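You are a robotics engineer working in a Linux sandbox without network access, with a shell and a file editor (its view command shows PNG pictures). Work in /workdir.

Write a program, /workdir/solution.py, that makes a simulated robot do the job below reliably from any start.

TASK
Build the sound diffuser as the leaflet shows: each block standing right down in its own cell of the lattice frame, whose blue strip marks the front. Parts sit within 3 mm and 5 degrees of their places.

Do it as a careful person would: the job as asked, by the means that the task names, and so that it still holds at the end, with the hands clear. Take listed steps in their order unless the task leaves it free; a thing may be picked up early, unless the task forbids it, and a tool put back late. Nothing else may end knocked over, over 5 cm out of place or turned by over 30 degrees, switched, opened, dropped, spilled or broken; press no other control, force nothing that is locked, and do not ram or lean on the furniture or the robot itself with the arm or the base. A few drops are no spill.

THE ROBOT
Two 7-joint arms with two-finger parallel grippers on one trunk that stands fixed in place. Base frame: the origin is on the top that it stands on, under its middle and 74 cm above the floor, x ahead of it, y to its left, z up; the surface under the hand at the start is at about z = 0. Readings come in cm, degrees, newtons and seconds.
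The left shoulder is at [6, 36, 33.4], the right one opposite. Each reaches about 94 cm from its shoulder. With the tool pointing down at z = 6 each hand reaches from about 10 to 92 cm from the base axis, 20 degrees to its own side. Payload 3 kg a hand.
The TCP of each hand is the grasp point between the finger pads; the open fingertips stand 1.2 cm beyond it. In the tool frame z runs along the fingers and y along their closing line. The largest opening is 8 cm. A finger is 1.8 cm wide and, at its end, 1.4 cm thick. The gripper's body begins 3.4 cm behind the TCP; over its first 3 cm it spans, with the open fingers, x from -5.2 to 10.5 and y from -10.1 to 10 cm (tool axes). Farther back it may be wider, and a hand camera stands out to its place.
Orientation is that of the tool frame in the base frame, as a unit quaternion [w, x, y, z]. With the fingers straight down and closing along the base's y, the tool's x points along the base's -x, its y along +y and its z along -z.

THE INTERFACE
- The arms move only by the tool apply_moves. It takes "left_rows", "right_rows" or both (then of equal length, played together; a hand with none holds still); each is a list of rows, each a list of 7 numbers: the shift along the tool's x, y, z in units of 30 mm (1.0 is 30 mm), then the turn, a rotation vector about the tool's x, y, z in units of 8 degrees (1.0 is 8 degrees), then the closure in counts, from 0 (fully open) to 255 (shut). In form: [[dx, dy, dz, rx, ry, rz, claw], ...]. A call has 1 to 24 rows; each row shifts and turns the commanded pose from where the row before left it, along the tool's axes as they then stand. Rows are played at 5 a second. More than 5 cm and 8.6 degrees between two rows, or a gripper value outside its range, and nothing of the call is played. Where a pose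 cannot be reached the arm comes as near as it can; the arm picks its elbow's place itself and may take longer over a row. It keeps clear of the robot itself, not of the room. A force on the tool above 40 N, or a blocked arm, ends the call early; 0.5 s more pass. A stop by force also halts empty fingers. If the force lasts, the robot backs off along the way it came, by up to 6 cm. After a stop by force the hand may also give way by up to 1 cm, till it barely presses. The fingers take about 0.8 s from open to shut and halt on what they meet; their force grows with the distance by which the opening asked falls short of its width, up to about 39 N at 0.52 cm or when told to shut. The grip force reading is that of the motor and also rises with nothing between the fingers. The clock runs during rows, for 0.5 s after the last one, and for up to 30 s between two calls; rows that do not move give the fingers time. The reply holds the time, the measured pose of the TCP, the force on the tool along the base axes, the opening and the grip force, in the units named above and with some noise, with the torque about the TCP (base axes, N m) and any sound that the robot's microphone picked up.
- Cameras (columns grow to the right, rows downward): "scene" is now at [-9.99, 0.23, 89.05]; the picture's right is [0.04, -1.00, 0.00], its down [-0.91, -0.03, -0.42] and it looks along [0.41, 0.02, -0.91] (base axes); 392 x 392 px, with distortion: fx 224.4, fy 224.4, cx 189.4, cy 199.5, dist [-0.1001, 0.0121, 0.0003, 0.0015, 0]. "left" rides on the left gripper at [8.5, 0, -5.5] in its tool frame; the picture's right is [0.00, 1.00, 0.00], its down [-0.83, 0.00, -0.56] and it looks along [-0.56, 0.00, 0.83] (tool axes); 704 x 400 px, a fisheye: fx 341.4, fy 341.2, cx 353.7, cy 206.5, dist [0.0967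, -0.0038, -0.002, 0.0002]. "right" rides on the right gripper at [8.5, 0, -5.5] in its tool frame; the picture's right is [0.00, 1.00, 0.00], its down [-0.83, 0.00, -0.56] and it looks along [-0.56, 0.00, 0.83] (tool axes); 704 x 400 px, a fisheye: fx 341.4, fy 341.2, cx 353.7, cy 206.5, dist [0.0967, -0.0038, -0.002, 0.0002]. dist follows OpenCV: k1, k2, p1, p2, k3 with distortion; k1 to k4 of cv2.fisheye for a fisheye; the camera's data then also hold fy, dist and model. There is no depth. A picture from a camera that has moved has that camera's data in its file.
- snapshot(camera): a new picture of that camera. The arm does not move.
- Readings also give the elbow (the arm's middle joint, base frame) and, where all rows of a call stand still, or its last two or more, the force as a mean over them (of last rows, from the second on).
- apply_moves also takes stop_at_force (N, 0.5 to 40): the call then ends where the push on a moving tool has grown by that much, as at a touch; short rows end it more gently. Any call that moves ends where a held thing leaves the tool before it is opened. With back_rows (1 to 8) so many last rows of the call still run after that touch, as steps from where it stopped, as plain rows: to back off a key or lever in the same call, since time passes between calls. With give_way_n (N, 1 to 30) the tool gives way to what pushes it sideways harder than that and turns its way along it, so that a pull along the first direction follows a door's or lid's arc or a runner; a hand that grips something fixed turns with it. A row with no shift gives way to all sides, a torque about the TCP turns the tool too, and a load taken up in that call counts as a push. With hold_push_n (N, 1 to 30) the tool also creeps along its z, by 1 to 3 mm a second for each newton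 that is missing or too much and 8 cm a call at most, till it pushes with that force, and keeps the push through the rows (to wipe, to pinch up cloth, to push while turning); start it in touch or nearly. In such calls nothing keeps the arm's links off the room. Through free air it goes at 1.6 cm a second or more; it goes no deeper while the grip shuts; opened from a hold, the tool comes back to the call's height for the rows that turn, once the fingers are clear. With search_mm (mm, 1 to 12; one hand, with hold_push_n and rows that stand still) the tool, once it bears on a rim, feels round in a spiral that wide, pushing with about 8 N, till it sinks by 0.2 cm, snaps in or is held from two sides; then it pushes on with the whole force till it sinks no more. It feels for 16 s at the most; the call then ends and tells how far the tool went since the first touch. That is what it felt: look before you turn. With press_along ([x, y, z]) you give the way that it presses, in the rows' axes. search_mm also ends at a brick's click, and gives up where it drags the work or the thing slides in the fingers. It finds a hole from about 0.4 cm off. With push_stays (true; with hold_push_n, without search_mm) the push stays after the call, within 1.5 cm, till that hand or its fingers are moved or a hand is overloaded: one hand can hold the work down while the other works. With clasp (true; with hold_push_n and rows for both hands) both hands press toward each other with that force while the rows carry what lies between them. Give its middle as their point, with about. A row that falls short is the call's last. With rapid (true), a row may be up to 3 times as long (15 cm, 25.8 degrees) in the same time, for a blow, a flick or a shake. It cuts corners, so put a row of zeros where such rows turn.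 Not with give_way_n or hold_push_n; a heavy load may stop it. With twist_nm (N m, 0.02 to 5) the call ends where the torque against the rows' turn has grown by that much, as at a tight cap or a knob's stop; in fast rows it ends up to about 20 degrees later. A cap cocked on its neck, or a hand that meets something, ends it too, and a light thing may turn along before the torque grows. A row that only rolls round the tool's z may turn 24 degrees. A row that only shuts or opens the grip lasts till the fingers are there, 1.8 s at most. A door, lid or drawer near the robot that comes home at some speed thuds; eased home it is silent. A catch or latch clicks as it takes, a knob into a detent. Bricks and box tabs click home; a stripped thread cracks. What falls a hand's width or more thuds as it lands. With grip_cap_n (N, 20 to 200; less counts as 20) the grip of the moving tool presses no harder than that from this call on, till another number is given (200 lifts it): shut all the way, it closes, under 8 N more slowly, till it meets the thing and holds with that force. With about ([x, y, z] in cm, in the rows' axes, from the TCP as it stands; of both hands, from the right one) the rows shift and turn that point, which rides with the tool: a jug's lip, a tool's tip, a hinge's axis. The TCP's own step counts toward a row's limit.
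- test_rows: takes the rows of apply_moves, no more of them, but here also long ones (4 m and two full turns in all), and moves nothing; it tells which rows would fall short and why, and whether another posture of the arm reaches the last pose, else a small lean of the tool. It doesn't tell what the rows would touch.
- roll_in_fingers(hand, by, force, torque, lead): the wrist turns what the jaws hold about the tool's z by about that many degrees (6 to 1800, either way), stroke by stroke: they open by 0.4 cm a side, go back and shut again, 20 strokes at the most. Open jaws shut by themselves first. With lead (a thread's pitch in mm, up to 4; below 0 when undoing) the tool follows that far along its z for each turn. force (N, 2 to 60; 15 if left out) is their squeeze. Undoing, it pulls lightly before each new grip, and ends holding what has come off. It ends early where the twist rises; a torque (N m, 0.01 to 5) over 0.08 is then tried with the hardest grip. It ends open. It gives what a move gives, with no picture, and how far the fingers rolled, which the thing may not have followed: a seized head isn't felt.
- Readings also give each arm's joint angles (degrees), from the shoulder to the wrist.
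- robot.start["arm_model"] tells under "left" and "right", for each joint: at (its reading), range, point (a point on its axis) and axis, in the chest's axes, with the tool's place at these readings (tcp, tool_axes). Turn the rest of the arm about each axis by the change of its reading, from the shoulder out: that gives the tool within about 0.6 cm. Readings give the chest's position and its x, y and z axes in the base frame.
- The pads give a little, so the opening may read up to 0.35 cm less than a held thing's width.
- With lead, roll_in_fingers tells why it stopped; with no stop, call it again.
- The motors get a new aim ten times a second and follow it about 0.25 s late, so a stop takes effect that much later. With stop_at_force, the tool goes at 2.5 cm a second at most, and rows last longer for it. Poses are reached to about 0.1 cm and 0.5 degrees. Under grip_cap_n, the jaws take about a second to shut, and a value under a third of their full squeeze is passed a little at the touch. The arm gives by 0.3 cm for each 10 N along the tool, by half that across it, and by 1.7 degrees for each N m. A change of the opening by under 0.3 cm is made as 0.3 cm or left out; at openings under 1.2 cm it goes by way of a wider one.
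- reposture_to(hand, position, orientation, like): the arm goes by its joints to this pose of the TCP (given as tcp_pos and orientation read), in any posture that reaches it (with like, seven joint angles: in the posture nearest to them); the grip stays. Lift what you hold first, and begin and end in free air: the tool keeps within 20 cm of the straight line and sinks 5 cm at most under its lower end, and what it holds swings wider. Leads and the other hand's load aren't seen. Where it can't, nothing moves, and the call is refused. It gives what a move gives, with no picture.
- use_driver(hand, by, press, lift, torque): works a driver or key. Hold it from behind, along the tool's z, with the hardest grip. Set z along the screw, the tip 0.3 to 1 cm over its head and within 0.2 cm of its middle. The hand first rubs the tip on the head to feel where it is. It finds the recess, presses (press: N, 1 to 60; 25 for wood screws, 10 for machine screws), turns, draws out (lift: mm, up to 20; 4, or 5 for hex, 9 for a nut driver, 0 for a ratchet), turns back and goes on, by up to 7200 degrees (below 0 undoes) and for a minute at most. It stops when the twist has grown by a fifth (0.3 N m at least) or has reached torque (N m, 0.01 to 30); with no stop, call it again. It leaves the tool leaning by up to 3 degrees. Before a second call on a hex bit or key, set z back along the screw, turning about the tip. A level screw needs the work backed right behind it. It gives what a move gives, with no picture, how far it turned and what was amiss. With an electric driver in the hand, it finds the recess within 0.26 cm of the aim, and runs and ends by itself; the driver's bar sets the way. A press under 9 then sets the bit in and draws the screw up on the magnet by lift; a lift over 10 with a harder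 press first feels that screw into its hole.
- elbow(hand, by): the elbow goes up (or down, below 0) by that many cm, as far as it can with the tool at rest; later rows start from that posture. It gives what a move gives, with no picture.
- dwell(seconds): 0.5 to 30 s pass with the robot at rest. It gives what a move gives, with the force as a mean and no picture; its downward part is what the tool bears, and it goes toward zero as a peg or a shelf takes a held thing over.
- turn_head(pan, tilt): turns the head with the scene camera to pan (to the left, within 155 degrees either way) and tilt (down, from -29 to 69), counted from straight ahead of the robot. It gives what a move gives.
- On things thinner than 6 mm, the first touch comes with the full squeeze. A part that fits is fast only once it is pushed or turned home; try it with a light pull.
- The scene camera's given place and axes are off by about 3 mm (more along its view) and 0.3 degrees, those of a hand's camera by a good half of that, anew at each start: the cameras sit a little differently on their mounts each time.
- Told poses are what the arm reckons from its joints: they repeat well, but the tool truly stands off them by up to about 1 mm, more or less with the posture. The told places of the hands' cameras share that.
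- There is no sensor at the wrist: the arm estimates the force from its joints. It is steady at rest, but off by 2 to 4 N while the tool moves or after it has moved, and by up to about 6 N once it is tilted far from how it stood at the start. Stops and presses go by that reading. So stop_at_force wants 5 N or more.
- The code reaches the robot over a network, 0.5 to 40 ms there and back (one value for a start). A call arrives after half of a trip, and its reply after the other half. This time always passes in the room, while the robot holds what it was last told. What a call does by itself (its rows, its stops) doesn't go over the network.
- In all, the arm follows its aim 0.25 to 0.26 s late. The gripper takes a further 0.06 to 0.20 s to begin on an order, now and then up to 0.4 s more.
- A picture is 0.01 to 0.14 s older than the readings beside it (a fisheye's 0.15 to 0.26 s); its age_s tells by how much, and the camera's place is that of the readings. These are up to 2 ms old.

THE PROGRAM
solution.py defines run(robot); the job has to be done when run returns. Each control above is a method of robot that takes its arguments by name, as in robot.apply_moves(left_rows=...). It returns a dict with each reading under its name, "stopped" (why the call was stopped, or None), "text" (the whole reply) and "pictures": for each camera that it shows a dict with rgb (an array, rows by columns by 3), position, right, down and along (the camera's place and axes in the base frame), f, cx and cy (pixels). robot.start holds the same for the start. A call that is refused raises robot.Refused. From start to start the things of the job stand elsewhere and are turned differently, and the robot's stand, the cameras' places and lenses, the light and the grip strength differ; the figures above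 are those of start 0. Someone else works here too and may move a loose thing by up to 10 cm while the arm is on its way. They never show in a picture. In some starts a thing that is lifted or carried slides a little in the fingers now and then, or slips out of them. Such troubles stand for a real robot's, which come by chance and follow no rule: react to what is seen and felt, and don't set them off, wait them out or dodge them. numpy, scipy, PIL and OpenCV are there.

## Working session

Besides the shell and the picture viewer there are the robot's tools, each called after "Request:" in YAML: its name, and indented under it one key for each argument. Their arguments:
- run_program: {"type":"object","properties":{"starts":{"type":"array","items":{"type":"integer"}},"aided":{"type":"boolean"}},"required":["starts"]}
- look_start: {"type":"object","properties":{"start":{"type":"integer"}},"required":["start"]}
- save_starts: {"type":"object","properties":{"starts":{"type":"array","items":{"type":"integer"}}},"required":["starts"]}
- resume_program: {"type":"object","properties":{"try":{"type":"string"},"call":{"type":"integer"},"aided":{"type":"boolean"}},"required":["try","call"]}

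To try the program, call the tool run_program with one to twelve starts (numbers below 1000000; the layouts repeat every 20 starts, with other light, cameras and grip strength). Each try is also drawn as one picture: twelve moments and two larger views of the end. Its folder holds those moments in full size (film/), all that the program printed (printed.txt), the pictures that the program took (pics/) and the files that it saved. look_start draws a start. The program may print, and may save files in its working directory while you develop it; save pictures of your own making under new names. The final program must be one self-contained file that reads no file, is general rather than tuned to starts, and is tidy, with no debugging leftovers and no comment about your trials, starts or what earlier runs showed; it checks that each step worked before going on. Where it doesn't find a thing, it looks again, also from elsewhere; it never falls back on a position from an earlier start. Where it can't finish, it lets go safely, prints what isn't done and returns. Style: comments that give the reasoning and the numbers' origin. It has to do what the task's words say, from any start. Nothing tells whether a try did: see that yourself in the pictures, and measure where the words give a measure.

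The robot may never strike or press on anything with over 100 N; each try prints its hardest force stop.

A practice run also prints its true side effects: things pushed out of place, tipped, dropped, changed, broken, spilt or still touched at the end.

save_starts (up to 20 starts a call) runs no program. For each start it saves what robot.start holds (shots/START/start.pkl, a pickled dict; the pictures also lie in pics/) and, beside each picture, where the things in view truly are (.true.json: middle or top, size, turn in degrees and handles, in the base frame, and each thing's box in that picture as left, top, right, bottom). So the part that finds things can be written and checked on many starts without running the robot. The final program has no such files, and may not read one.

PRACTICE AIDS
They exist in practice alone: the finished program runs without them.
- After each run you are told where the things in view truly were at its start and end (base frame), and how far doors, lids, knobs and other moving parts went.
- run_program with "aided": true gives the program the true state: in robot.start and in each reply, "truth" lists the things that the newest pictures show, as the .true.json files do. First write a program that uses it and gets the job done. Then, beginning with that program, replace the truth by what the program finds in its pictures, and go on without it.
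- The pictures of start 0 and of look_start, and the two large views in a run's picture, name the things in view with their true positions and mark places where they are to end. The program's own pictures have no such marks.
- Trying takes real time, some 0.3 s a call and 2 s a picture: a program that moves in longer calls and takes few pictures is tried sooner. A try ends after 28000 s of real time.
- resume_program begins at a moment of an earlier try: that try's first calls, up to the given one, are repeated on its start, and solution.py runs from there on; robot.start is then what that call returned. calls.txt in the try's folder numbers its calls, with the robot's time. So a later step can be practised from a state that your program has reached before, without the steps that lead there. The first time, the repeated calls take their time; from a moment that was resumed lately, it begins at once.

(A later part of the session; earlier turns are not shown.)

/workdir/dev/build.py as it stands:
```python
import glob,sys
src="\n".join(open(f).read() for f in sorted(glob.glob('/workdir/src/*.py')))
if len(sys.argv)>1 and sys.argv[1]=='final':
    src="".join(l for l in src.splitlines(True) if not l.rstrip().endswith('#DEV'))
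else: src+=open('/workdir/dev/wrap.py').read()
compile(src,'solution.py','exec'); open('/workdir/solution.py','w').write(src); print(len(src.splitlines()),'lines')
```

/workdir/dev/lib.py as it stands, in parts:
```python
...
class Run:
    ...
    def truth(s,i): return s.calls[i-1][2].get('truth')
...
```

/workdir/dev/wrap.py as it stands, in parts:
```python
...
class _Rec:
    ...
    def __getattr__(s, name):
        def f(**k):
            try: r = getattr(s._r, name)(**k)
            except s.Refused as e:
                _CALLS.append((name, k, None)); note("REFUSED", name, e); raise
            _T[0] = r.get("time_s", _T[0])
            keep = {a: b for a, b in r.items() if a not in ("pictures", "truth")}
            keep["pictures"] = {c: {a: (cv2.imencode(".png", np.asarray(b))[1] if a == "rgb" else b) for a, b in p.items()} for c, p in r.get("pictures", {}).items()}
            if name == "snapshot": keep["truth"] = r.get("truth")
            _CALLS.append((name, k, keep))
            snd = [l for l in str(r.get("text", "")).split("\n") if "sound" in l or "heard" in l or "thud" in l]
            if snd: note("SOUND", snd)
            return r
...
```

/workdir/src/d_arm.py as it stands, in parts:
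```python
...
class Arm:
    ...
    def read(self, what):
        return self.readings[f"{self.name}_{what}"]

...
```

Request:
run_program:
  starts: [30]
  aided: true

```text
start 30: the program ran to its end; ended at 920 s after 668 calls; force stops 0; side effects: none; picture: runs/014_start30/film.png
truly, at the start (base frame, cm): white block middle [22.2, 28.6, 2.3], turned -106.0 degrees; white block middle [14.9, 16.6, 2.3], turned -73.0 degrees; white block middle [21.0, -13.9, 2.3], turned -89.0 degrees; white block middle [11.9, -17.2, 2.3], turned -106.0 degrees; orange block middle [29.7, 24.5, 3.5], turned -100.0 degrees; orange block middle [26.0, 18.4, 3.5], turned -83.0 degrees; orange block middle [28.7, -13.0, 3.5], turned -89.0 degrees; orange block middle [27.9, -19.3, 3.5], turned -80.0 degrees; teal block middle [36.3, 24.7, 4.8], turned -96.0 degrees; teal block middle [34.3, 18.1, 4.8], turned -92.0 degrees; teal block middle [34.9, -13.3, 4.8], turned -80.0 degrees; teal block middle [35.0, -23.2, 4.8], turned -89.0 degrees; black block middle [42.5, 27.9, 6.0], turned -72.0 degrees; black block middle [40.4, 18.7, 6.0], turned -76.0 degrees; black block middle [42.9, -12.9, 6.0], turned 32.0 degrees; black block middle [45.9, -22.2, 6.0], turned -116.0 degrees
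truly, at the end (base frame, cm): white block middle [36.6, 4.6, 3.8], turned -180.0 degrees; white block middle [27.9, 9.1, 3.8], turned -180.0 degrees; white block middle [23.4, 0.3, 3.8], turned -90.0 degrees; white block middle [32.2, -4.1, 3.8], turned -90.0 degrees; orange block middle [27.8, 0.3, 5.0], turned 90.0 degrees; orange block middle [23.4, 9.1, 5.0], turned -90.0 degrees; orange block middle [32.2, 4.7, 5.0], turned -90.0 degrees; orange block middle [36.7, -4.1, 5.0], turned -180.0 degrees; teal block middle [27.9, -4.1, 6.3], turned -180.0 degrees; teal block middle [32.2, 0.3, 6.3], turned 180.0 degrees; teal block middle [36.6, 9.1, 6.3], turned 0.0 degrees; teal block middle [23.4, 4.7, 6.3], turned 0.0 degrees; black block middle [36.6, 0.3, 7.5], turned 0.0 degrees; black block middle [23.4, -4.2, 7.5], turned 0.0 degrees; black block middle [32.2, 9.0, 7.5], turned 180.0 degrees; black block middle [27.8, 4.7, 7.5], turned 0.0 degrees
cpu 51 robot 919 calls 668 troubles 1
```

```bash
cd /workdir; grep "foot\|feel_in\|choose\|TROU\|measure" runs/014_start30/notes.txt | cut -c1-400 | head -24
```

```text
 59   98.7 choose right white [22.46 28.51  2.28] 164 tilt 0.01 depth 0.60 merit 1.60
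 78  121.0 measure held [-0.09 -0.05  1.6 ] chg [-1.02 -0.3  -0.23] [0.3  0.1  0.15] 0.92 0.03 frame [-0.05 -0.07  0.18] [-0.    0.    0.06]
 87  130.4 foot [36.86  4.48  2.8 ] [ 0.16 -0.98 12.96]
 88  133.2 feel_in stopped in row 2 (right hand): it sank and bears again, or is held from two sides; the commanded pose is now the measured one ['right_joint angles: [55.1, 24.0, -1.8, 134.7, 1.3, 21.4, -37.9]', 'right_elbow: [17.91, -19.39, 58.89]', "right joints allow a turn about the tool's z of: [200.0, -210.0]", 'the right tool went since the first touch: [0.02, 0.04, -1.17]', 'chest positio
 88  133.2 foot [36.86  4.47  1.63] [ 0.11 -1.06  1.25]
 90  134.4 measure held [-0.08 -0.04  1.61] chg [0.12 0.07 0.06] [-0.24  0.09  0.19] 0.94 0.04 frame [-0.14 -0.37  0.27] [ 0.01  0.   -0.  ]
 97  141.4 choose right white [15.1  16.5   2.26] -163 tilt 0.06 depth 0.60 merit 1.57
116  164.1 measure held [-0.04 -0.03  1.52] chg [-0.56  0.3  -0.32] [-0.21 -0.13  0.24] 0.88 0.01 frame [-0.37 -0.2  -0.02] [-0.    0.   -0.01]
123  172.6 foot [28.05  8.93  1.59] [ 0.   -0.49  0.88]
131  183.6 choose left white [ 12.04 -17.37   2.24] -106 tilt 0.03 depth 0.60 merit 1.60
149  202.4 measure held [ 0.13 -0.05  1.5 ] chg [ 0.97 -0.38 -1.54] [ 0.5  -0.65  0.34] 0.86 0.07 frame [-0.25 -0.49 -0.05] [ 0.   -0.    0.03]
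156  210.1 foot [32.3  -4.33  2.79] [-1.44 -1.09 12.87]
157  214.4 feel_in stopped in row 2 (left hand): it sank and bears again, or is held from two sides; the commanded pose is now the measured one ['right_joint angles: [41.0, -37.5, -66.0, 119.1, -34.4, 80.1, -13.2]', 'right_elbow: [-1.6, -52.6, 60.51]', "left joints allow a turn about the tool's z of: [220.0, -190.0]", 'the left tool went since the first touch: [0.08, 0.01, -1.21]', 'chest position
157  214.4 foot [32.35 -4.35  1.6 ] [-0.9  -1.25  0.96]
159  215.5 measure held [ 0.07 -0.07  1.48] chg [-0.59 -0.23 -0.21] [ 0.36 -1.02  0.36] 0.81 0.11 frame [0.06 0.65 0.29] [-0.    0.   -0.04]
166  222.3 choose left white [ 21.19 -14.02   2.27] -179 tilt 0.05 depth 0.60 merit 1.52
175  233.5 TROUBLE the block is not where it was
194  273.7 choose left white [ 11.99 -13.11   2.26] -89 tilt 0.06 depth 0.60 merit 1.60
212  293.0 measure held [-0.1  -0.03  1.62] chg [-0.35 -0.13 -0.2 ] [ 0.45 -0.64 -0.21] 0.80 0.08 frame [-0.88  0.52 -0.11] [-0.   -0.    0.07]
221  302.4 foot [23.42  0.18  2.8 ] [-2.24 -0.06 13.  ]
222  306.3 feel_in stopped in row 2 (left hand): it sank and bears again, or is held from two sides; the commanded pose is now the measured one ['right_joint angles: [41.2, -37.4, -66.3, 118.9, -34.3, 80.0, -13.3]', 'right_elbow: [-1.52, -52.61, 60.5]', "left joints allow a turn about the tool's z of: [230.0, -190.0]", 'the left tool went since the first touch: [0.07, -0.13, -1.19]', 'chest positi
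222  306.3 foot [23.52  0.03  1.58] [-1.21 -1.5   0.8 ]
224  307.4 measure held [-0.18 -0.04  1.7 ] chg [-0.79 -0.16  0.78] [-0.43  0.27 -0.07] 0.69 0.02 frame [ 0.13 -0.33 -0.04] [ 0.   -0.    0.04]
232  318.8 choose right orange [26.32 18.29  3.59] -174 tilt 0.14 depth 0.60 merit 1.48
```

```bash
cd /workdir && grep "foot\|feel_in\|choose\|TROU\|measure" runs/014_start30/notes.txt | tail -n +24 | sed "s/stopped in row 2 (.* hand): //; s/; the commanded.*since the first touch//; s/, 'chest.*//; s/ held \[[^]]*\]//; s/ frame.*//; s/foot \[[^]]*\]/foot/" | cut -c12-130; awk '$1>=166&&$1<=175' runs/014_start30/notes.txt | cut -c1-120; ls -l --time-style=full-iso runs/014_start30/pics | sed -n '2p;$p'; python3 - <<'E'
exec(open('/workdir/dev/lib.py').read())
r=Run('014_start30')
for i in r.snaps:
    if 140<i<180: print(i,[t['centre'] for t in r.truth(i) if t['name'][0]=='w' and t['centre'][1]<-10])
E
```

```text
choose right orange [26.32 18.29  3.59] -174 tilt 0.14 depth 0.60 merit 1.48
measure chg [ 1.04 -0.48 -1.12] [ 0.14  0.03 -0.29] 0.88 0.83
foot [-1.4   0.95  1.26]
choose right orange [30.05 24.43  3.55] -10 tilt 0.04 depth 0.60 merit 1.24
measure chg [ 0.61 -0.36 -0.92] [ 0.22 -0.1   0.06] 0.88 0.82
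foot [-0.99  0.35 12.41]
feel_in None ['right_joint angles: [41.5, 11.8, 15.6, 151.3, -8.8, 17.9, -115.0]', 'right_elbow: [15.2, -24.89, 62.7]',
foot [-1.02 -0.14  1.21]
measure chg [-0.44 -0.11  0.33] [0.21 0.47 0.22] 0.89 0.79
choose left orange [ 28.2  -19.49   3.55] -79 tilt 0.17 depth 0.60 merit 0.92
measure chg [-0.77  0.33  0.74] [0.42 0.71 0.34] 0.95 0.83
foot [ 1.06  1.19 13.07]
feel_in it sank and bears again, or is held from two sides; the commanded pose is now the measured one'] [-1.1, 1.8, 0.
foot [0.3  0.58 0.86]
measure chg [ 0.11 -0.38 -0.46] [ 0.5  -0.7   0.22] 0.75 0.80
choose left orange [ 28.97 -13.1    3.55] -179 tilt 0.14 depth 0.60 merit 1.56
measure chg [-0.11 -0.68  0.03] [-0.11 -0.04 -0.22] 1.00 0.81
foot [-0.6  -1.04 12.69]
feel_in it sank and bears again, or is held from two sides; the commanded pose is now the measured one'] [-1.1, -0.4, 0
foot [ 0.65 -0.06  1.2 ]
measure chg [-1.54  0.11  1.03] [ 0.18 -0.62  0.16] 0.62 0.73
choose left teal [ 35.16 -13.4    4.81] -170 tilt 0.08 depth 0.60 merit 1.58
measure chg [ 0.06 -0.13  0.18] [-0.17  0.32  0.01] 0.85 0.81
foot [-0.6   0.29  0.64]
choose left teal [ 35.31 -23.37   4.81] -179 tilt 0.05 depth 0.60 merit 1.57
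measure chg [-0.02 -0.18 -0.63] [-0.1   0.05 -0.04] 0.95 0.68
foot [-0.4  -0.4   2.18]
choose left teal [34.61 17.99  4.82] -3 tilt 0.14 depth 0.20 merit 0.60
measure chg [-0.28 -0.28 -0.35] [-0.13  0.53  0.1 ] 0.96 0.66
foot [ 0.49 -0.83 12.81]
feel_in None ['right_joint angles: [40.7, -37.3, -66.0, 119.2, -34.2, 79.8, -13.5]', 'right_elbow: [-1.6, -52.5, 60.6]'
foot [ 0.71 -2.21  0.32]
measure chg [-0.1  -0.82 -0.05] [ 0.78 -0.28 -0.1 ] 0.88 0.59
choose right teal [36.58 24.59  4.77] 175 tilt 12.02 depth 0.60 merit 0.94
measure chg [-0.19 -0.96 -0.49] [-0.38  0.49  0.01] 0.95 0.73
foot [-0.01  1.82 12.72]
feel_in None ['right_joint angles: [58.6, 4.9, -1.9, 151.6, -10.1, 33.7, -24.3]', 'right_elbow: [11.91, -26.82, 64.2]',
foot [0.31 0.8  0.32]
measure chg [-0.14  0.11  0.06] [0.26 0.58 0.06] 0.81 0.75
choose right black [ 46.13 -22.36   6.02] 64 tilt 0.11 depth 0.60 merit 1.60
measure chg [-0.34 -0.14 -0.46] [-0.36 -0.09  0.26] 0.96 0.78
foot [ 0.65  0.54 12.87]
feel_in it sank and bears again, or is held from two sides; the commanded pose is now the measured one'] [1.9, 0.6, 1.6
foot [0.22 0.06 0.68]
measure chg [-0.49  0.45  0.2 ] [-0.32 -0.17 -0.02] 0.81 0.59
choose right black [40.69 18.51  6.08] 105 tilt 0.13 depth 0.60 merit 1.60
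measure chg [-0.56 -0.83 -0.05] [-0.43  0.43  0.18] 0.96 0.76
foot [ 1.38 -0.64 12.74]
feel_in None ['right_joint angles: [64.4, -6.3, -3.6, 163.2, 0.4, 22.9, -120.0]', 'right_elbow: [8.46, -32.01, 65.7]', 
foot [ 1.12 -0.83  0.54]
measure chg [ 0.08 -0.11 -0.83] [-0.05 -0.    0.14] 0.68 0.64
choose right black [ 43.16 -13.09   6.07] 33 tilt 0.14 depth 0.60 merit 1.60
measure chg [ 0.3   0.11 -0.46] [ 0.13  0.01 -0.2 ] 0.88 0.75
foot [-0.17 -0.65  0.91]
choose right black [42.8  27.7   6.02] 108 tilt 0.10 depth 0.60 merit 1.51
measure chg [ 2.19  0.4  -0.87] [-0.93  0.73 -0.22] 0.72 0.72
foot [ 2.77 -0.87 12.84]
feel_in it sank and bears again, or is held from two sides; the commanded pose is now the measured one'] [1.9, 1.8, 2.9
foot [ 2.53 -1.24  1.83]
measure chg [-1.6  -0.65  0.53] [ 0.79 -0.67  0.27] 0.89 0.74
166  222.3 test every row is in reach
166  222.3 choose left white [ 21.19 -14.02   2.27] -179 tilt 0.05 depth 0.60 merit 1.52
167  223.5 grip 8.00 8.01 0.10 [-0.7, 0.4, -0.7] None
168  227.1 move left [ 21.18 -14.02  34.45] -179 err [-0.99  0.36  0.16] [ 0.35 -0.25 -0.12] [-1.9, 2.8, 0.4] 8.01 None
169  228.8 move left [ 21.18 -14.02  16.  ] -179 err [-0.13  0.17  0.52] [-0.23  0.32 -0.  ] [-1.5, 2.7, -0.7] 8.01 None
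171  230.0 sight [-0.15 -0.35 -0.72] [-0.02 -0.08 -1.44] 0.84 0.51
172  231.2 grip 5.20 5.21 0.00 [-1.9, 4.5, 0.5] None
173  232.4 move left [ 21.17 -14.06   6.65] 180 err [-0.24  0.16 -0.06] [-0.21  0.17 -0.06] [-1.8, 1.7, 0.7] 5.21 None
175  233.5 sight [ 1.62 -3.24  0.02] [-0.    0.   -0.49] 0.12 0.00
175  233.5 TROUBLE the block is not where it was
-rw-r--r-- 1 agent agent    268 1970-01-01 00:00:00.000000000 +0000 000_left.json
-rw-r--r-- 1 agent agent 387350 1970-01-01 00:00:00.000000000 +0000 719_right.png
149 [[21.0, -13.9, 2.3]]
159 [[21.0, -13.9, 2.3]]
163 [[21.0, -13.9, 2.3]]
171 [[21.0, -13.9, 2.3]]
175 [[11.8, -13.0, 2.3]]
179 [[11.8, -13.0, 2.3]]
```

```bash
cd /workdir && sed -i '/ang = np.random/d' src/e_job.py && sed -i 's/note("feel_in".*/note("feel_in", str(self.readings["stopped"])[30:90], self.readings.get(f"the {self.name} tool went since the first touch"), self.read("ft_force")) #DEV/' src/d_arm.py && python3 - <<'E'
s=open('dev/wrap.py').read()
s=s.replace('''            snd = [l for l in str(r.get("text", "")).split("\\n") if "sound" in l or "heard" in l or "thud" in l]''','''            snd = [l[:200] for l in str(r.get("text", "")).split("\\n") if name not in ("snapshot", "test_rows") and not l.startswith(("left_", "right_", "time_s", "chest", "head pan", "left joints", "right joints", "stopped", "the left tool went", "the right tool went")) and l]''')
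open('dev/wrap.py','w').write(s)
E
python3 dev/build.py
```

```text
1012 lines
```

Request:
run_program:
  starts: [0,1,2,3,4,5]
  aided: true

```text
start 0: the program ran to its end; ended at 274 s after 185 calls; force stops 0; side effects: none; picture: runs/015_start0/film.png
truly, at the start (base frame, cm): white block middle [2.2, 18.7, 2.3], turned -121.0 degrees; white block middle [12.1, 18.9, 2.3], turned -122.0 degrees; white block middle [12.6, -13.0, 2.3], turned -74.0 degrees; white block middle [14.8, -21.9, 2.3], turned -87.0 degrees; orange block middle [22.0, 25.2, 3.5], turned -84.0 degrees; orange block middle [21.8, 17.6, 3.5], turned -87.0 degrees; orange block middle [21.3, -12.9, 3.5], turned -83.0 degrees; orange block middle [22.5, -20.4, 3.5], turned -94.0 degrees; teal block middle [29.7, 25.2, 4.8], turned -82.0 degrees; teal block middle [28.3, 18.5, 4.8], turned -83.0 degrees; teal block middle [28.3, -12.6, 4.8], turned -85.0 degrees; teal block middle [30.0, -19.5, 4.8], turned -89.0 degrees; black block middle [38.1, 28.9, 6.0], turned -78.0 degrees; black block middle [37.2, 21.5, 6.0], turned -89.0 degrees; black block middle [35.3, -12.1, 6.0], turned -87.0 degrees; black block middle [36.9, -24.1, 6.0], turned -67.0 degrees
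truly, at the end (base frame, cm): white block middle [2.2, 18.7, 2.3], turned -121.0 degrees; white block middle [22.7, 9.0, 3.8], turned -90.0 degrees; white block middle [31.6, 4.7, 3.8], turned 0.0 degrees; white block middle [14.8, -21.9, 2.3], turned -87.0 degrees; orange block middle [22.0, 25.2, 3.5], turned -84.0 degrees; orange block middle [21.8, 17.6, 3.5], turned -87.0 degrees; orange block middle [21.3, -12.9, 3.5], turned -83.0 degrees; orange block middle [22.5, -20.4, 3.5], turned -94.0 degrees; teal block middle [29.7, 25.2, 4.8], turned -82.0 degrees; teal block middle [28.3, 18.5, 4.8], turned -83.0 degrees; teal block middle [28.3, -12.6, 4.8], turned -85.0 degrees; teal block middle [30.0, -19.5, 4.8], turned -89.0 degrees; black block middle [38.1, 28.9, 6.0], turned -78.0 degrees; black block middle [37.2, 21.5, 6.0], turned -89.0 degrees; black block middle [35.3, -12.1, 6.0], turned -87.0 degrees; black block middle [36.9, -24.1, 6.0], turned -67.0 degrees
Not done: no block can be taken
cpu 55 robot 273 calls 185 troubles 4

start 1: the program ran to its end; ended at 316 s after 222 calls; force stops 0; side effects: none; picture: runs/015_start1/film.png
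truly, at the start (base frame, cm): white block middle [25.1, 24.3, 2.3], turned -86.0 degrees; white block middle [18.3, 13.4, 2.3], turned -110.0 degrees; white block middle [20.9, -18.7, 2.3], turned -80.0 degrees; white block middle [21.6, -27.1, 2.3], turned -73.0 degrees; orange block middle [31.3, 21.4, 3.5], turned -87.0 degrees; orange block middle [32.8, 13.5, 3.5], turned -83.0 degrees; orange block middle [34.4, -18.5, 3.5], turned -86.0 degrees; orange block middle [32.8, -25.0, 3.5], turned -93.0 degrees; teal block middle [39.3, 23.5, 4.8], turned -72.0 degrees; teal block middle [39.4, 14.2, 4.8], turned -73.0 degrees; teal block middle [40.3, -18.8, 4.8], turned -94.0 degrees; teal block middle [38.3, -25.2, 4.8], turned -88.0 degrees; black block middle [46.4, 23.4, 6.0], turned -69.0 degrees; black block middle [46.1, 15.6, 6.0], turned -108.0 degrees; black block middle [46.7, -19.0, 6.0], turned -93.0 degrees; black block middle [42.8, -31.1, 6.0], turned -75.0 degrees
truly, at the end (base frame, cm): white block middle [28.3, -4.7, 3.8], turned -180.0 degrees; white block middle [16.5, 8.6, 1.9], turned 69.0 degrees; white block middle [41.6, -0.2, 3.8], turned -90.0 degrees; white block middle [32.8, 4.1, 3.8], turned 1.0 degrees; orange block middle [31.3, 21.4, 3.5], turned -87.0 degrees; orange block middle [32.8, 13.5, 3.5], turned -83.0 degrees; orange block middle [34.4, -18.5, 3.5], turned -86.0 degrees; orange block middle [32.8, -25.0, 3.5], turned -93.0 degrees; teal block middle [39.3, 23.5, 4.8], turned -72.0 degrees; teal block middle [39.4, 14.2, 4.8], turned -73.0 degrees; teal block middle [40.3, -18.8, 4.8], turned -94.0 degrees; teal block middle [38.3, -25.2, 4.8], turned -88.0 degrees; black block middle [46.4, 23.4, 6.0],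 turned -69.0 degrees; black block middle [46.1, 15.6, 6.0], turned -108.0 degrees; black block middle [46.7, -19.0, 6.0], turned -93.0 degrees; black block middle [42.8, -31.1, 6.0], turned -75.0 degrees
Not done: no block can be taken
cpu 66 robot 316 calls 222 troubles 4

start 2: the program ran to its end; ended at 744 s after 581 calls; force stops 0; side effects: none; picture: runs/015_start2/film.png
truly, at the start (base frame, cm): white block middle [20.4, 21.7, 2.3], turned -80.0 degrees; white block middle [16.0, 9.1, 2.3], turned -76.0 degrees; white block middle [18.1, -11.1, 2.3], turned -83.0 degrees; white block middle [19.2, -23.9, 2.3], turned -103.0 degrees; orange block middle [31.9, 21.4, 3.5], turned -98.0 degrees; orange block middle [30.9, 15.5, 3.5], turned -76.0 degrees; orange block middle [31.8, -18.6, 3.5], turned -101.0 degrees; orange block middle [32.0, -26.5, 3.5], turned -67.0 degrees; teal block middle [38.1, 21.9, 4.8], turned -84.0 degrees; teal block middle [39.2, 14.8, 4.8], turned -80.0 degrees; teal block middle [38.7, -18.0, 4.8], turned -88.0 degrees; teal block middle [39.3, -29.3, 4.8], turned -88.0 degrees; black block middle [44.9, 25.8, 6.0], turned -97.0 degrees; black block middle [46.3, 17.4, 6.0], turned -98.0 degrees; black block middle [48.4, -17.1, 6.0], turned -90.0 degrees; black block middle [45.8, -23.0, 6.0], turned -160.0 degrees
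truly, at the end (base frame, cm): white block middle [28.4, -4.7, 3.8], turned -180.0 degrees; white block middle [41.6, -0.3, 3.8], turned 180.0 degrees; white block middle [32.7, 4.1, 3.8], turned 0.0 degrees; white block middle [37.1, -9.0, 3.8], turned -90.0 degrees; orange block middle [37.1, -0.2, 5.0], turned -90.0 degrees; orange block middle [41.5, -9.1, 5.0], turned -180.0 degrees; orange block middle [28.4, 4.1, 5.0], turned -89.0 degrees; orange block middle [32.8, -4.7, 5.0], turned -90.0 degrees; teal block middle [37.2, -4.7, 6.3], turned -90.0 degrees; teal block middle [28.4, -0.3, 6.3], turned -180.0 degrees; teal block middle [41.6, 4.2, 6.3], turned 0.0 degrees; teal block middle [32.8, -9.1, 6.3], turned -90.0 degrees; black block middle [41.6, -4.6, 7.5], turned -180.0 degrees; black block middle [32.8, -0.3, 7.5], turned 0.0 degrees; black block middle [37.1, 4.1, 7.5], turned 0.0 degrees; black block middle [28.4, -9.1, 7.5], turned 1.0 degrees
cpu 37 robot 744 calls 581 troubles 0

start 3: the program ran to its end; ended at 777 s after 598 calls; force stops 0; side effects: none; picture: runs/015_start3/film.png
truly, at the start (base frame, cm): white block middle [12.7, 16.1, 2.3], turned -56.0 degrees; white block middle [18.6, 5.6, 2.3], turned -86.0 degrees; white block middle [12.3, -8.2, 2.3], turned -62.0 degrees; white block middle [19.6, -17.8, 2.3], turned -101.0 degrees; orange block middle [32.2, 23.6, 3.5], turned -73.0 degrees; orange block middle [32.8, 13.7, 3.5], turned -89.0 degrees; orange block middle [34.1, -18.8, 3.5], turned -113.0 degrees; orange block middle [32.2, -25.8, 3.5], turned -73.0 degrees; teal block middle [39.2, 22.9, 4.8], turned -109.0 degrees; teal block middle [39.5, 13.4, 4.8], turned -92.0 degrees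; teal block middle [40.4, -18.1, 4.8], turned -80.0 degrees; teal block middle [40.5, -25.1, 4.8], turned -91.0 degrees; black block middle [46.5, 24.5, 6.0], turned -99.0 degrees; black block middle [45.9, 17.6, 6.0], turned -64.0 degrees; black block middle [46.0, -18.4, 6.0], turned -90.0 degrees; black block middle [46.2, -25.2, 6.0], turned -97.0 degrees
truly, at the end (base frame, cm): white block middle [41.6, -0.2, 3.8], turned -90.0 degrees; white block middle [28.4, -4.6, 3.8], turned 180.0 degrees; white block middle [37.3, -9.0, 3.8], turned 90.0 degrees; white block middle [32.9, 4.2, 3.8], turned -90.0 degrees; orange block middle [41.7, -9.0, 5.0], turned -90.0 degrees; orange block middle [32.9, -4.6, 5.0], turned 90.0 degrees; orange block middle [37.3, -0.2, 5.0], turned 90.0 degrees; orange block middle [28.5, 4.2, 5.0], turned -180.0 degrees; teal block middle [32.9, -9.1, 6.3], turned -180.0 degrees; teal block middle [41.7, 4.1, 6.3], turned -180.0 degrees; teal block middle [37.2, -4.7, 6.3], turned 0.0 degrees; teal block middle [28.4, -0.3, 6.3], turned 0.0 degrees; black block middle [37.2, 4.1, 7.5], turned 0.0 degrees; black block middle [32.8, -0.3, 7.5], turned 1.0 degrees; black block middle [28.5, -9.1, 7.5], turned 0.0 degrees; black block middle [41.7, -4.6, 7.5], turned 180.0 degrees
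cpu 39 robot 777 calls 598 troubles 0

start 4: the program ran to its end; ended at 2 s after 2 calls; force stops 1, the hardest at 40 N; side effects: none; picture: runs/015_start4/film.png
truly, at the start (base frame, cm): white block middle [21.3, 26.2, 2.3], turned -49.0 degrees; white block middle [20.3, 19.4, 2.3], turned -86.0 degrees; white block middle [18.5, -8.8, 2.3], turned -82.0 degrees; white block middle [25.8, -19.6, 2.3], turned -65.0 degrees; orange block middle [32.4, 24.8, 3.5], turned -83.0 degrees; orange block middle [31.6, 18.3, 3.5], turned -81.0 degrees; orange block middle [32.2, -13.1, 3.5], turned -88.0 degrees; orange block middle [32.3, -25.2, 3.5], turned 175.0 degrees; teal block middle [45.6, 25.2, 4.8], turned -99.0 degrees; teal block middle [38.3, 22.7, 4.8], turned -91.0 degrees; teal block middle [37.8, -13.6, 4.8], turned -93.0 degrees; teal block middle [38.7, -24.8, 4.8], turned -87.0 degrees; black block middle [41.6, 31.6, 6.0], turned -87.0 degrees; black block middle [45.3, 17.6, 6.0], turned -92.0 degrees; black block middle [46.6, -12.5, 6.0], turned -99.0 degrees; black block middle [46.3, -21.2, 6.0], turned -54.0 degrees
truly, at the end (base frame, cm): white block middle [21.3, 26.2, 2.3], turned -49.0 degrees; white block middle [20.3, 19.4, 2.3], turned -86.0 degrees; white block middle [18.5, -8.8, 2.3], turned -82.0 degrees; white block middle [25.8, -19.6, 2.3], turned -65.0 degrees; orange block middle [32.4, 24.8, 3.5], turned -83.0 degrees; orange block middle [31.6, 18.3, 3.5], turned -81.0 degrees; orange block middle [32.2, -13.1, 3.5], turned -88.0 degrees; orange block middle [32.3, -25.2, 3.5], turned 175.0 degrees; teal block middle [45.6, 25.2, 4.8], turned -99.0 degrees; teal block middle [38.3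, 22.7, 4.8], turned -91.0 degrees; teal block middle [37.8, -13.6, 4.8], turned -93.0 degrees; teal block middle [38.7, -24.8, 4.8], turned -87.0 degrees; black block middle [41.6, 31.6, 6.0], turned -87.0 degrees; black block middle [45.3, 17.6, 6.0], turned -92.0 degrees; black block middle [46.6, -12.5, 6.0], turned -99.0 degrees; black block middle [46.3, -21.2, 6.0], turned -54.0 degrees
ASH Traceback (most recent call last):
  File "solution.py", line 1007, in run
    try: _run(_Rec(robot))
         ~~~~^^^^^^^^^^^^^
  File "solution.py", line 967, in run
    job.prepare()
    ~~~~~~~~~~~^^
  File "solution.py", line 787, in prepare
    arm.follow([arm.pose.at_height(36)])
    ~~~~~~~~~~^^^^^^^^^^^^^^^^^^^^^^^^^^
  File "solution.py", line 645, in follow
    raise Trouble(self.readings["stopped"])
<run_path>.Trouble: stopped in row 2 (right hand): the force on the tool passed its limit at 40 N (the readings are from after the stop); the commanded pose is now the measured one

cpu 0 robot 2 calls 2 troubles 0

start 5: the program ran to its end; ended at 415 s after 311 calls; force stops 0; side effects: none; picture: runs/015_start5/film.png
truly, at the start (base frame, cm): white block middle [25.1, 23.1, 2.3], turned -95.0 degrees; white block middle [22.0, 11.2, 2.3], turned -68.0 degrees; white block middle [15.4, -6.1, 2.3], turned -99.0 degrees; white block middle [24.9, -27.5, 2.3], turned -78.0 degrees; orange block middle [33.8, 24.6, 3.5], turned -94.0 degrees; orange block middle [32.2, 16.1, 3.5], turned -69.0 degrees; orange block middle [33.0, -19.1, 3.5], turned -89.0 degrees; orange block middle [32.1, -24.9, 3.5], turned -99.0 degrees; teal block middle [40.8, 24.5, 4.8], turned -95.0 degrees; teal block middle [38.6, 16.4, 4.8], turned -85.0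 degrees; teal block middle [38.7, -17.0, 4.8], turned -12.0 degrees; teal block middle [38.4, -25.2, 4.8], turned -108.0 degrees; black block middle [48.0, 20.8, 6.0], turned -80.0 degrees; black block middle [45.5, 14.8, 6.0], turned -92.0 degrees; black block middle [47.7, -19.1, 6.0], turned -91.0 degrees; black block middle [47.6, -27.2, 6.0], turned -101.0 degrees
truly, at the end (base frame, cm): white block middle [41.6, -0.3, 3.8], turned -180.0 degrees; white block middle [28.5, -4.7, 3.8], turned -180.0 degrees; white block middle [32.8, 4.1, 3.8], turned -180.0 degrees; white block middle [37.2, -9.1, 3.8], turned 0.0 degrees; orange block middle [28.5, 4.1, 5.0], turned -90.0 degrees; orange block middle [32.9, -4.6, 5.0], turned -90.0 degrees; orange block middle [33.0, -19.1, 3.5], turned -89.0 degrees; orange block middle [32.1, -24.9, 3.5], turned -99.0 degrees; teal block middle [40.8, 24.5, 4.8], turned -95.0 degrees; teal block middle [38.6, 16.4, 4.8], turned -85.0 degrees; teal block middle [38.7, -17.0, 4.8], turned -12.0 degrees; teal block middle [38.4, -25.2, 4.8], turned -108.0 degrees; black block middle [48.0, 20.8, 6.0], turned -80.0 degrees; black block middle [45.5, 14.8, 6.0], turned -92.0 degrees; black block middle [47.7, -19.1, 6.0], turned -91.0 degrees; black block middle [47.6, -27.2, 6.0], turned -101.0 degrees
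Not done: no block can be taken
cpu 59 robot 414 calls 311 troubles 4
```

```bash
cd /workdir; for d in runs/015_*; do echo == $d $(grep -c " placed" $d/notes.txt) $(grep -c " feel_in" $d/notes.txt); grep "TROU\|SOUND\|CRASH\|REFU" $d/notes.txt | cut -c1-200 | head -8; done
```

```text
== runs/015_start0 2 0
130  175.0 TROUBLE no block can be taken
148  207.1 TROUBLE no block can be taken
166  239.5 TROUBLE no block can be taken
184  271.1 TROUBLE no block can be taken
== runs/015_start1 3 2
 74  109.4 TROUBLE stopped in row 1 (right hand): the held thing left the tool; the commanded pose is now the measured one
190  252.1 TROUBLE no block can be taken
206  271.1 TROUBLE no block can be taken
221  300.6 TROUBLE no block can be taken
== runs/015_start2 16 4
== runs/015_start3 16 6
== runs/015_start4 0 0
  2    2.2 SOUND ['stops so far: 1, the hardest at 40 N']
  2    2.2 CRASH Traceback (most recent call last):
== runs/015_start5 6 2
264  328.4 TROUBLE no block can be taken
280  349.7 TROUBLE no block can be taken
295  376.8 TROUBLE no block can be taken
310  403.3 TROUBLE no block can be taken
```

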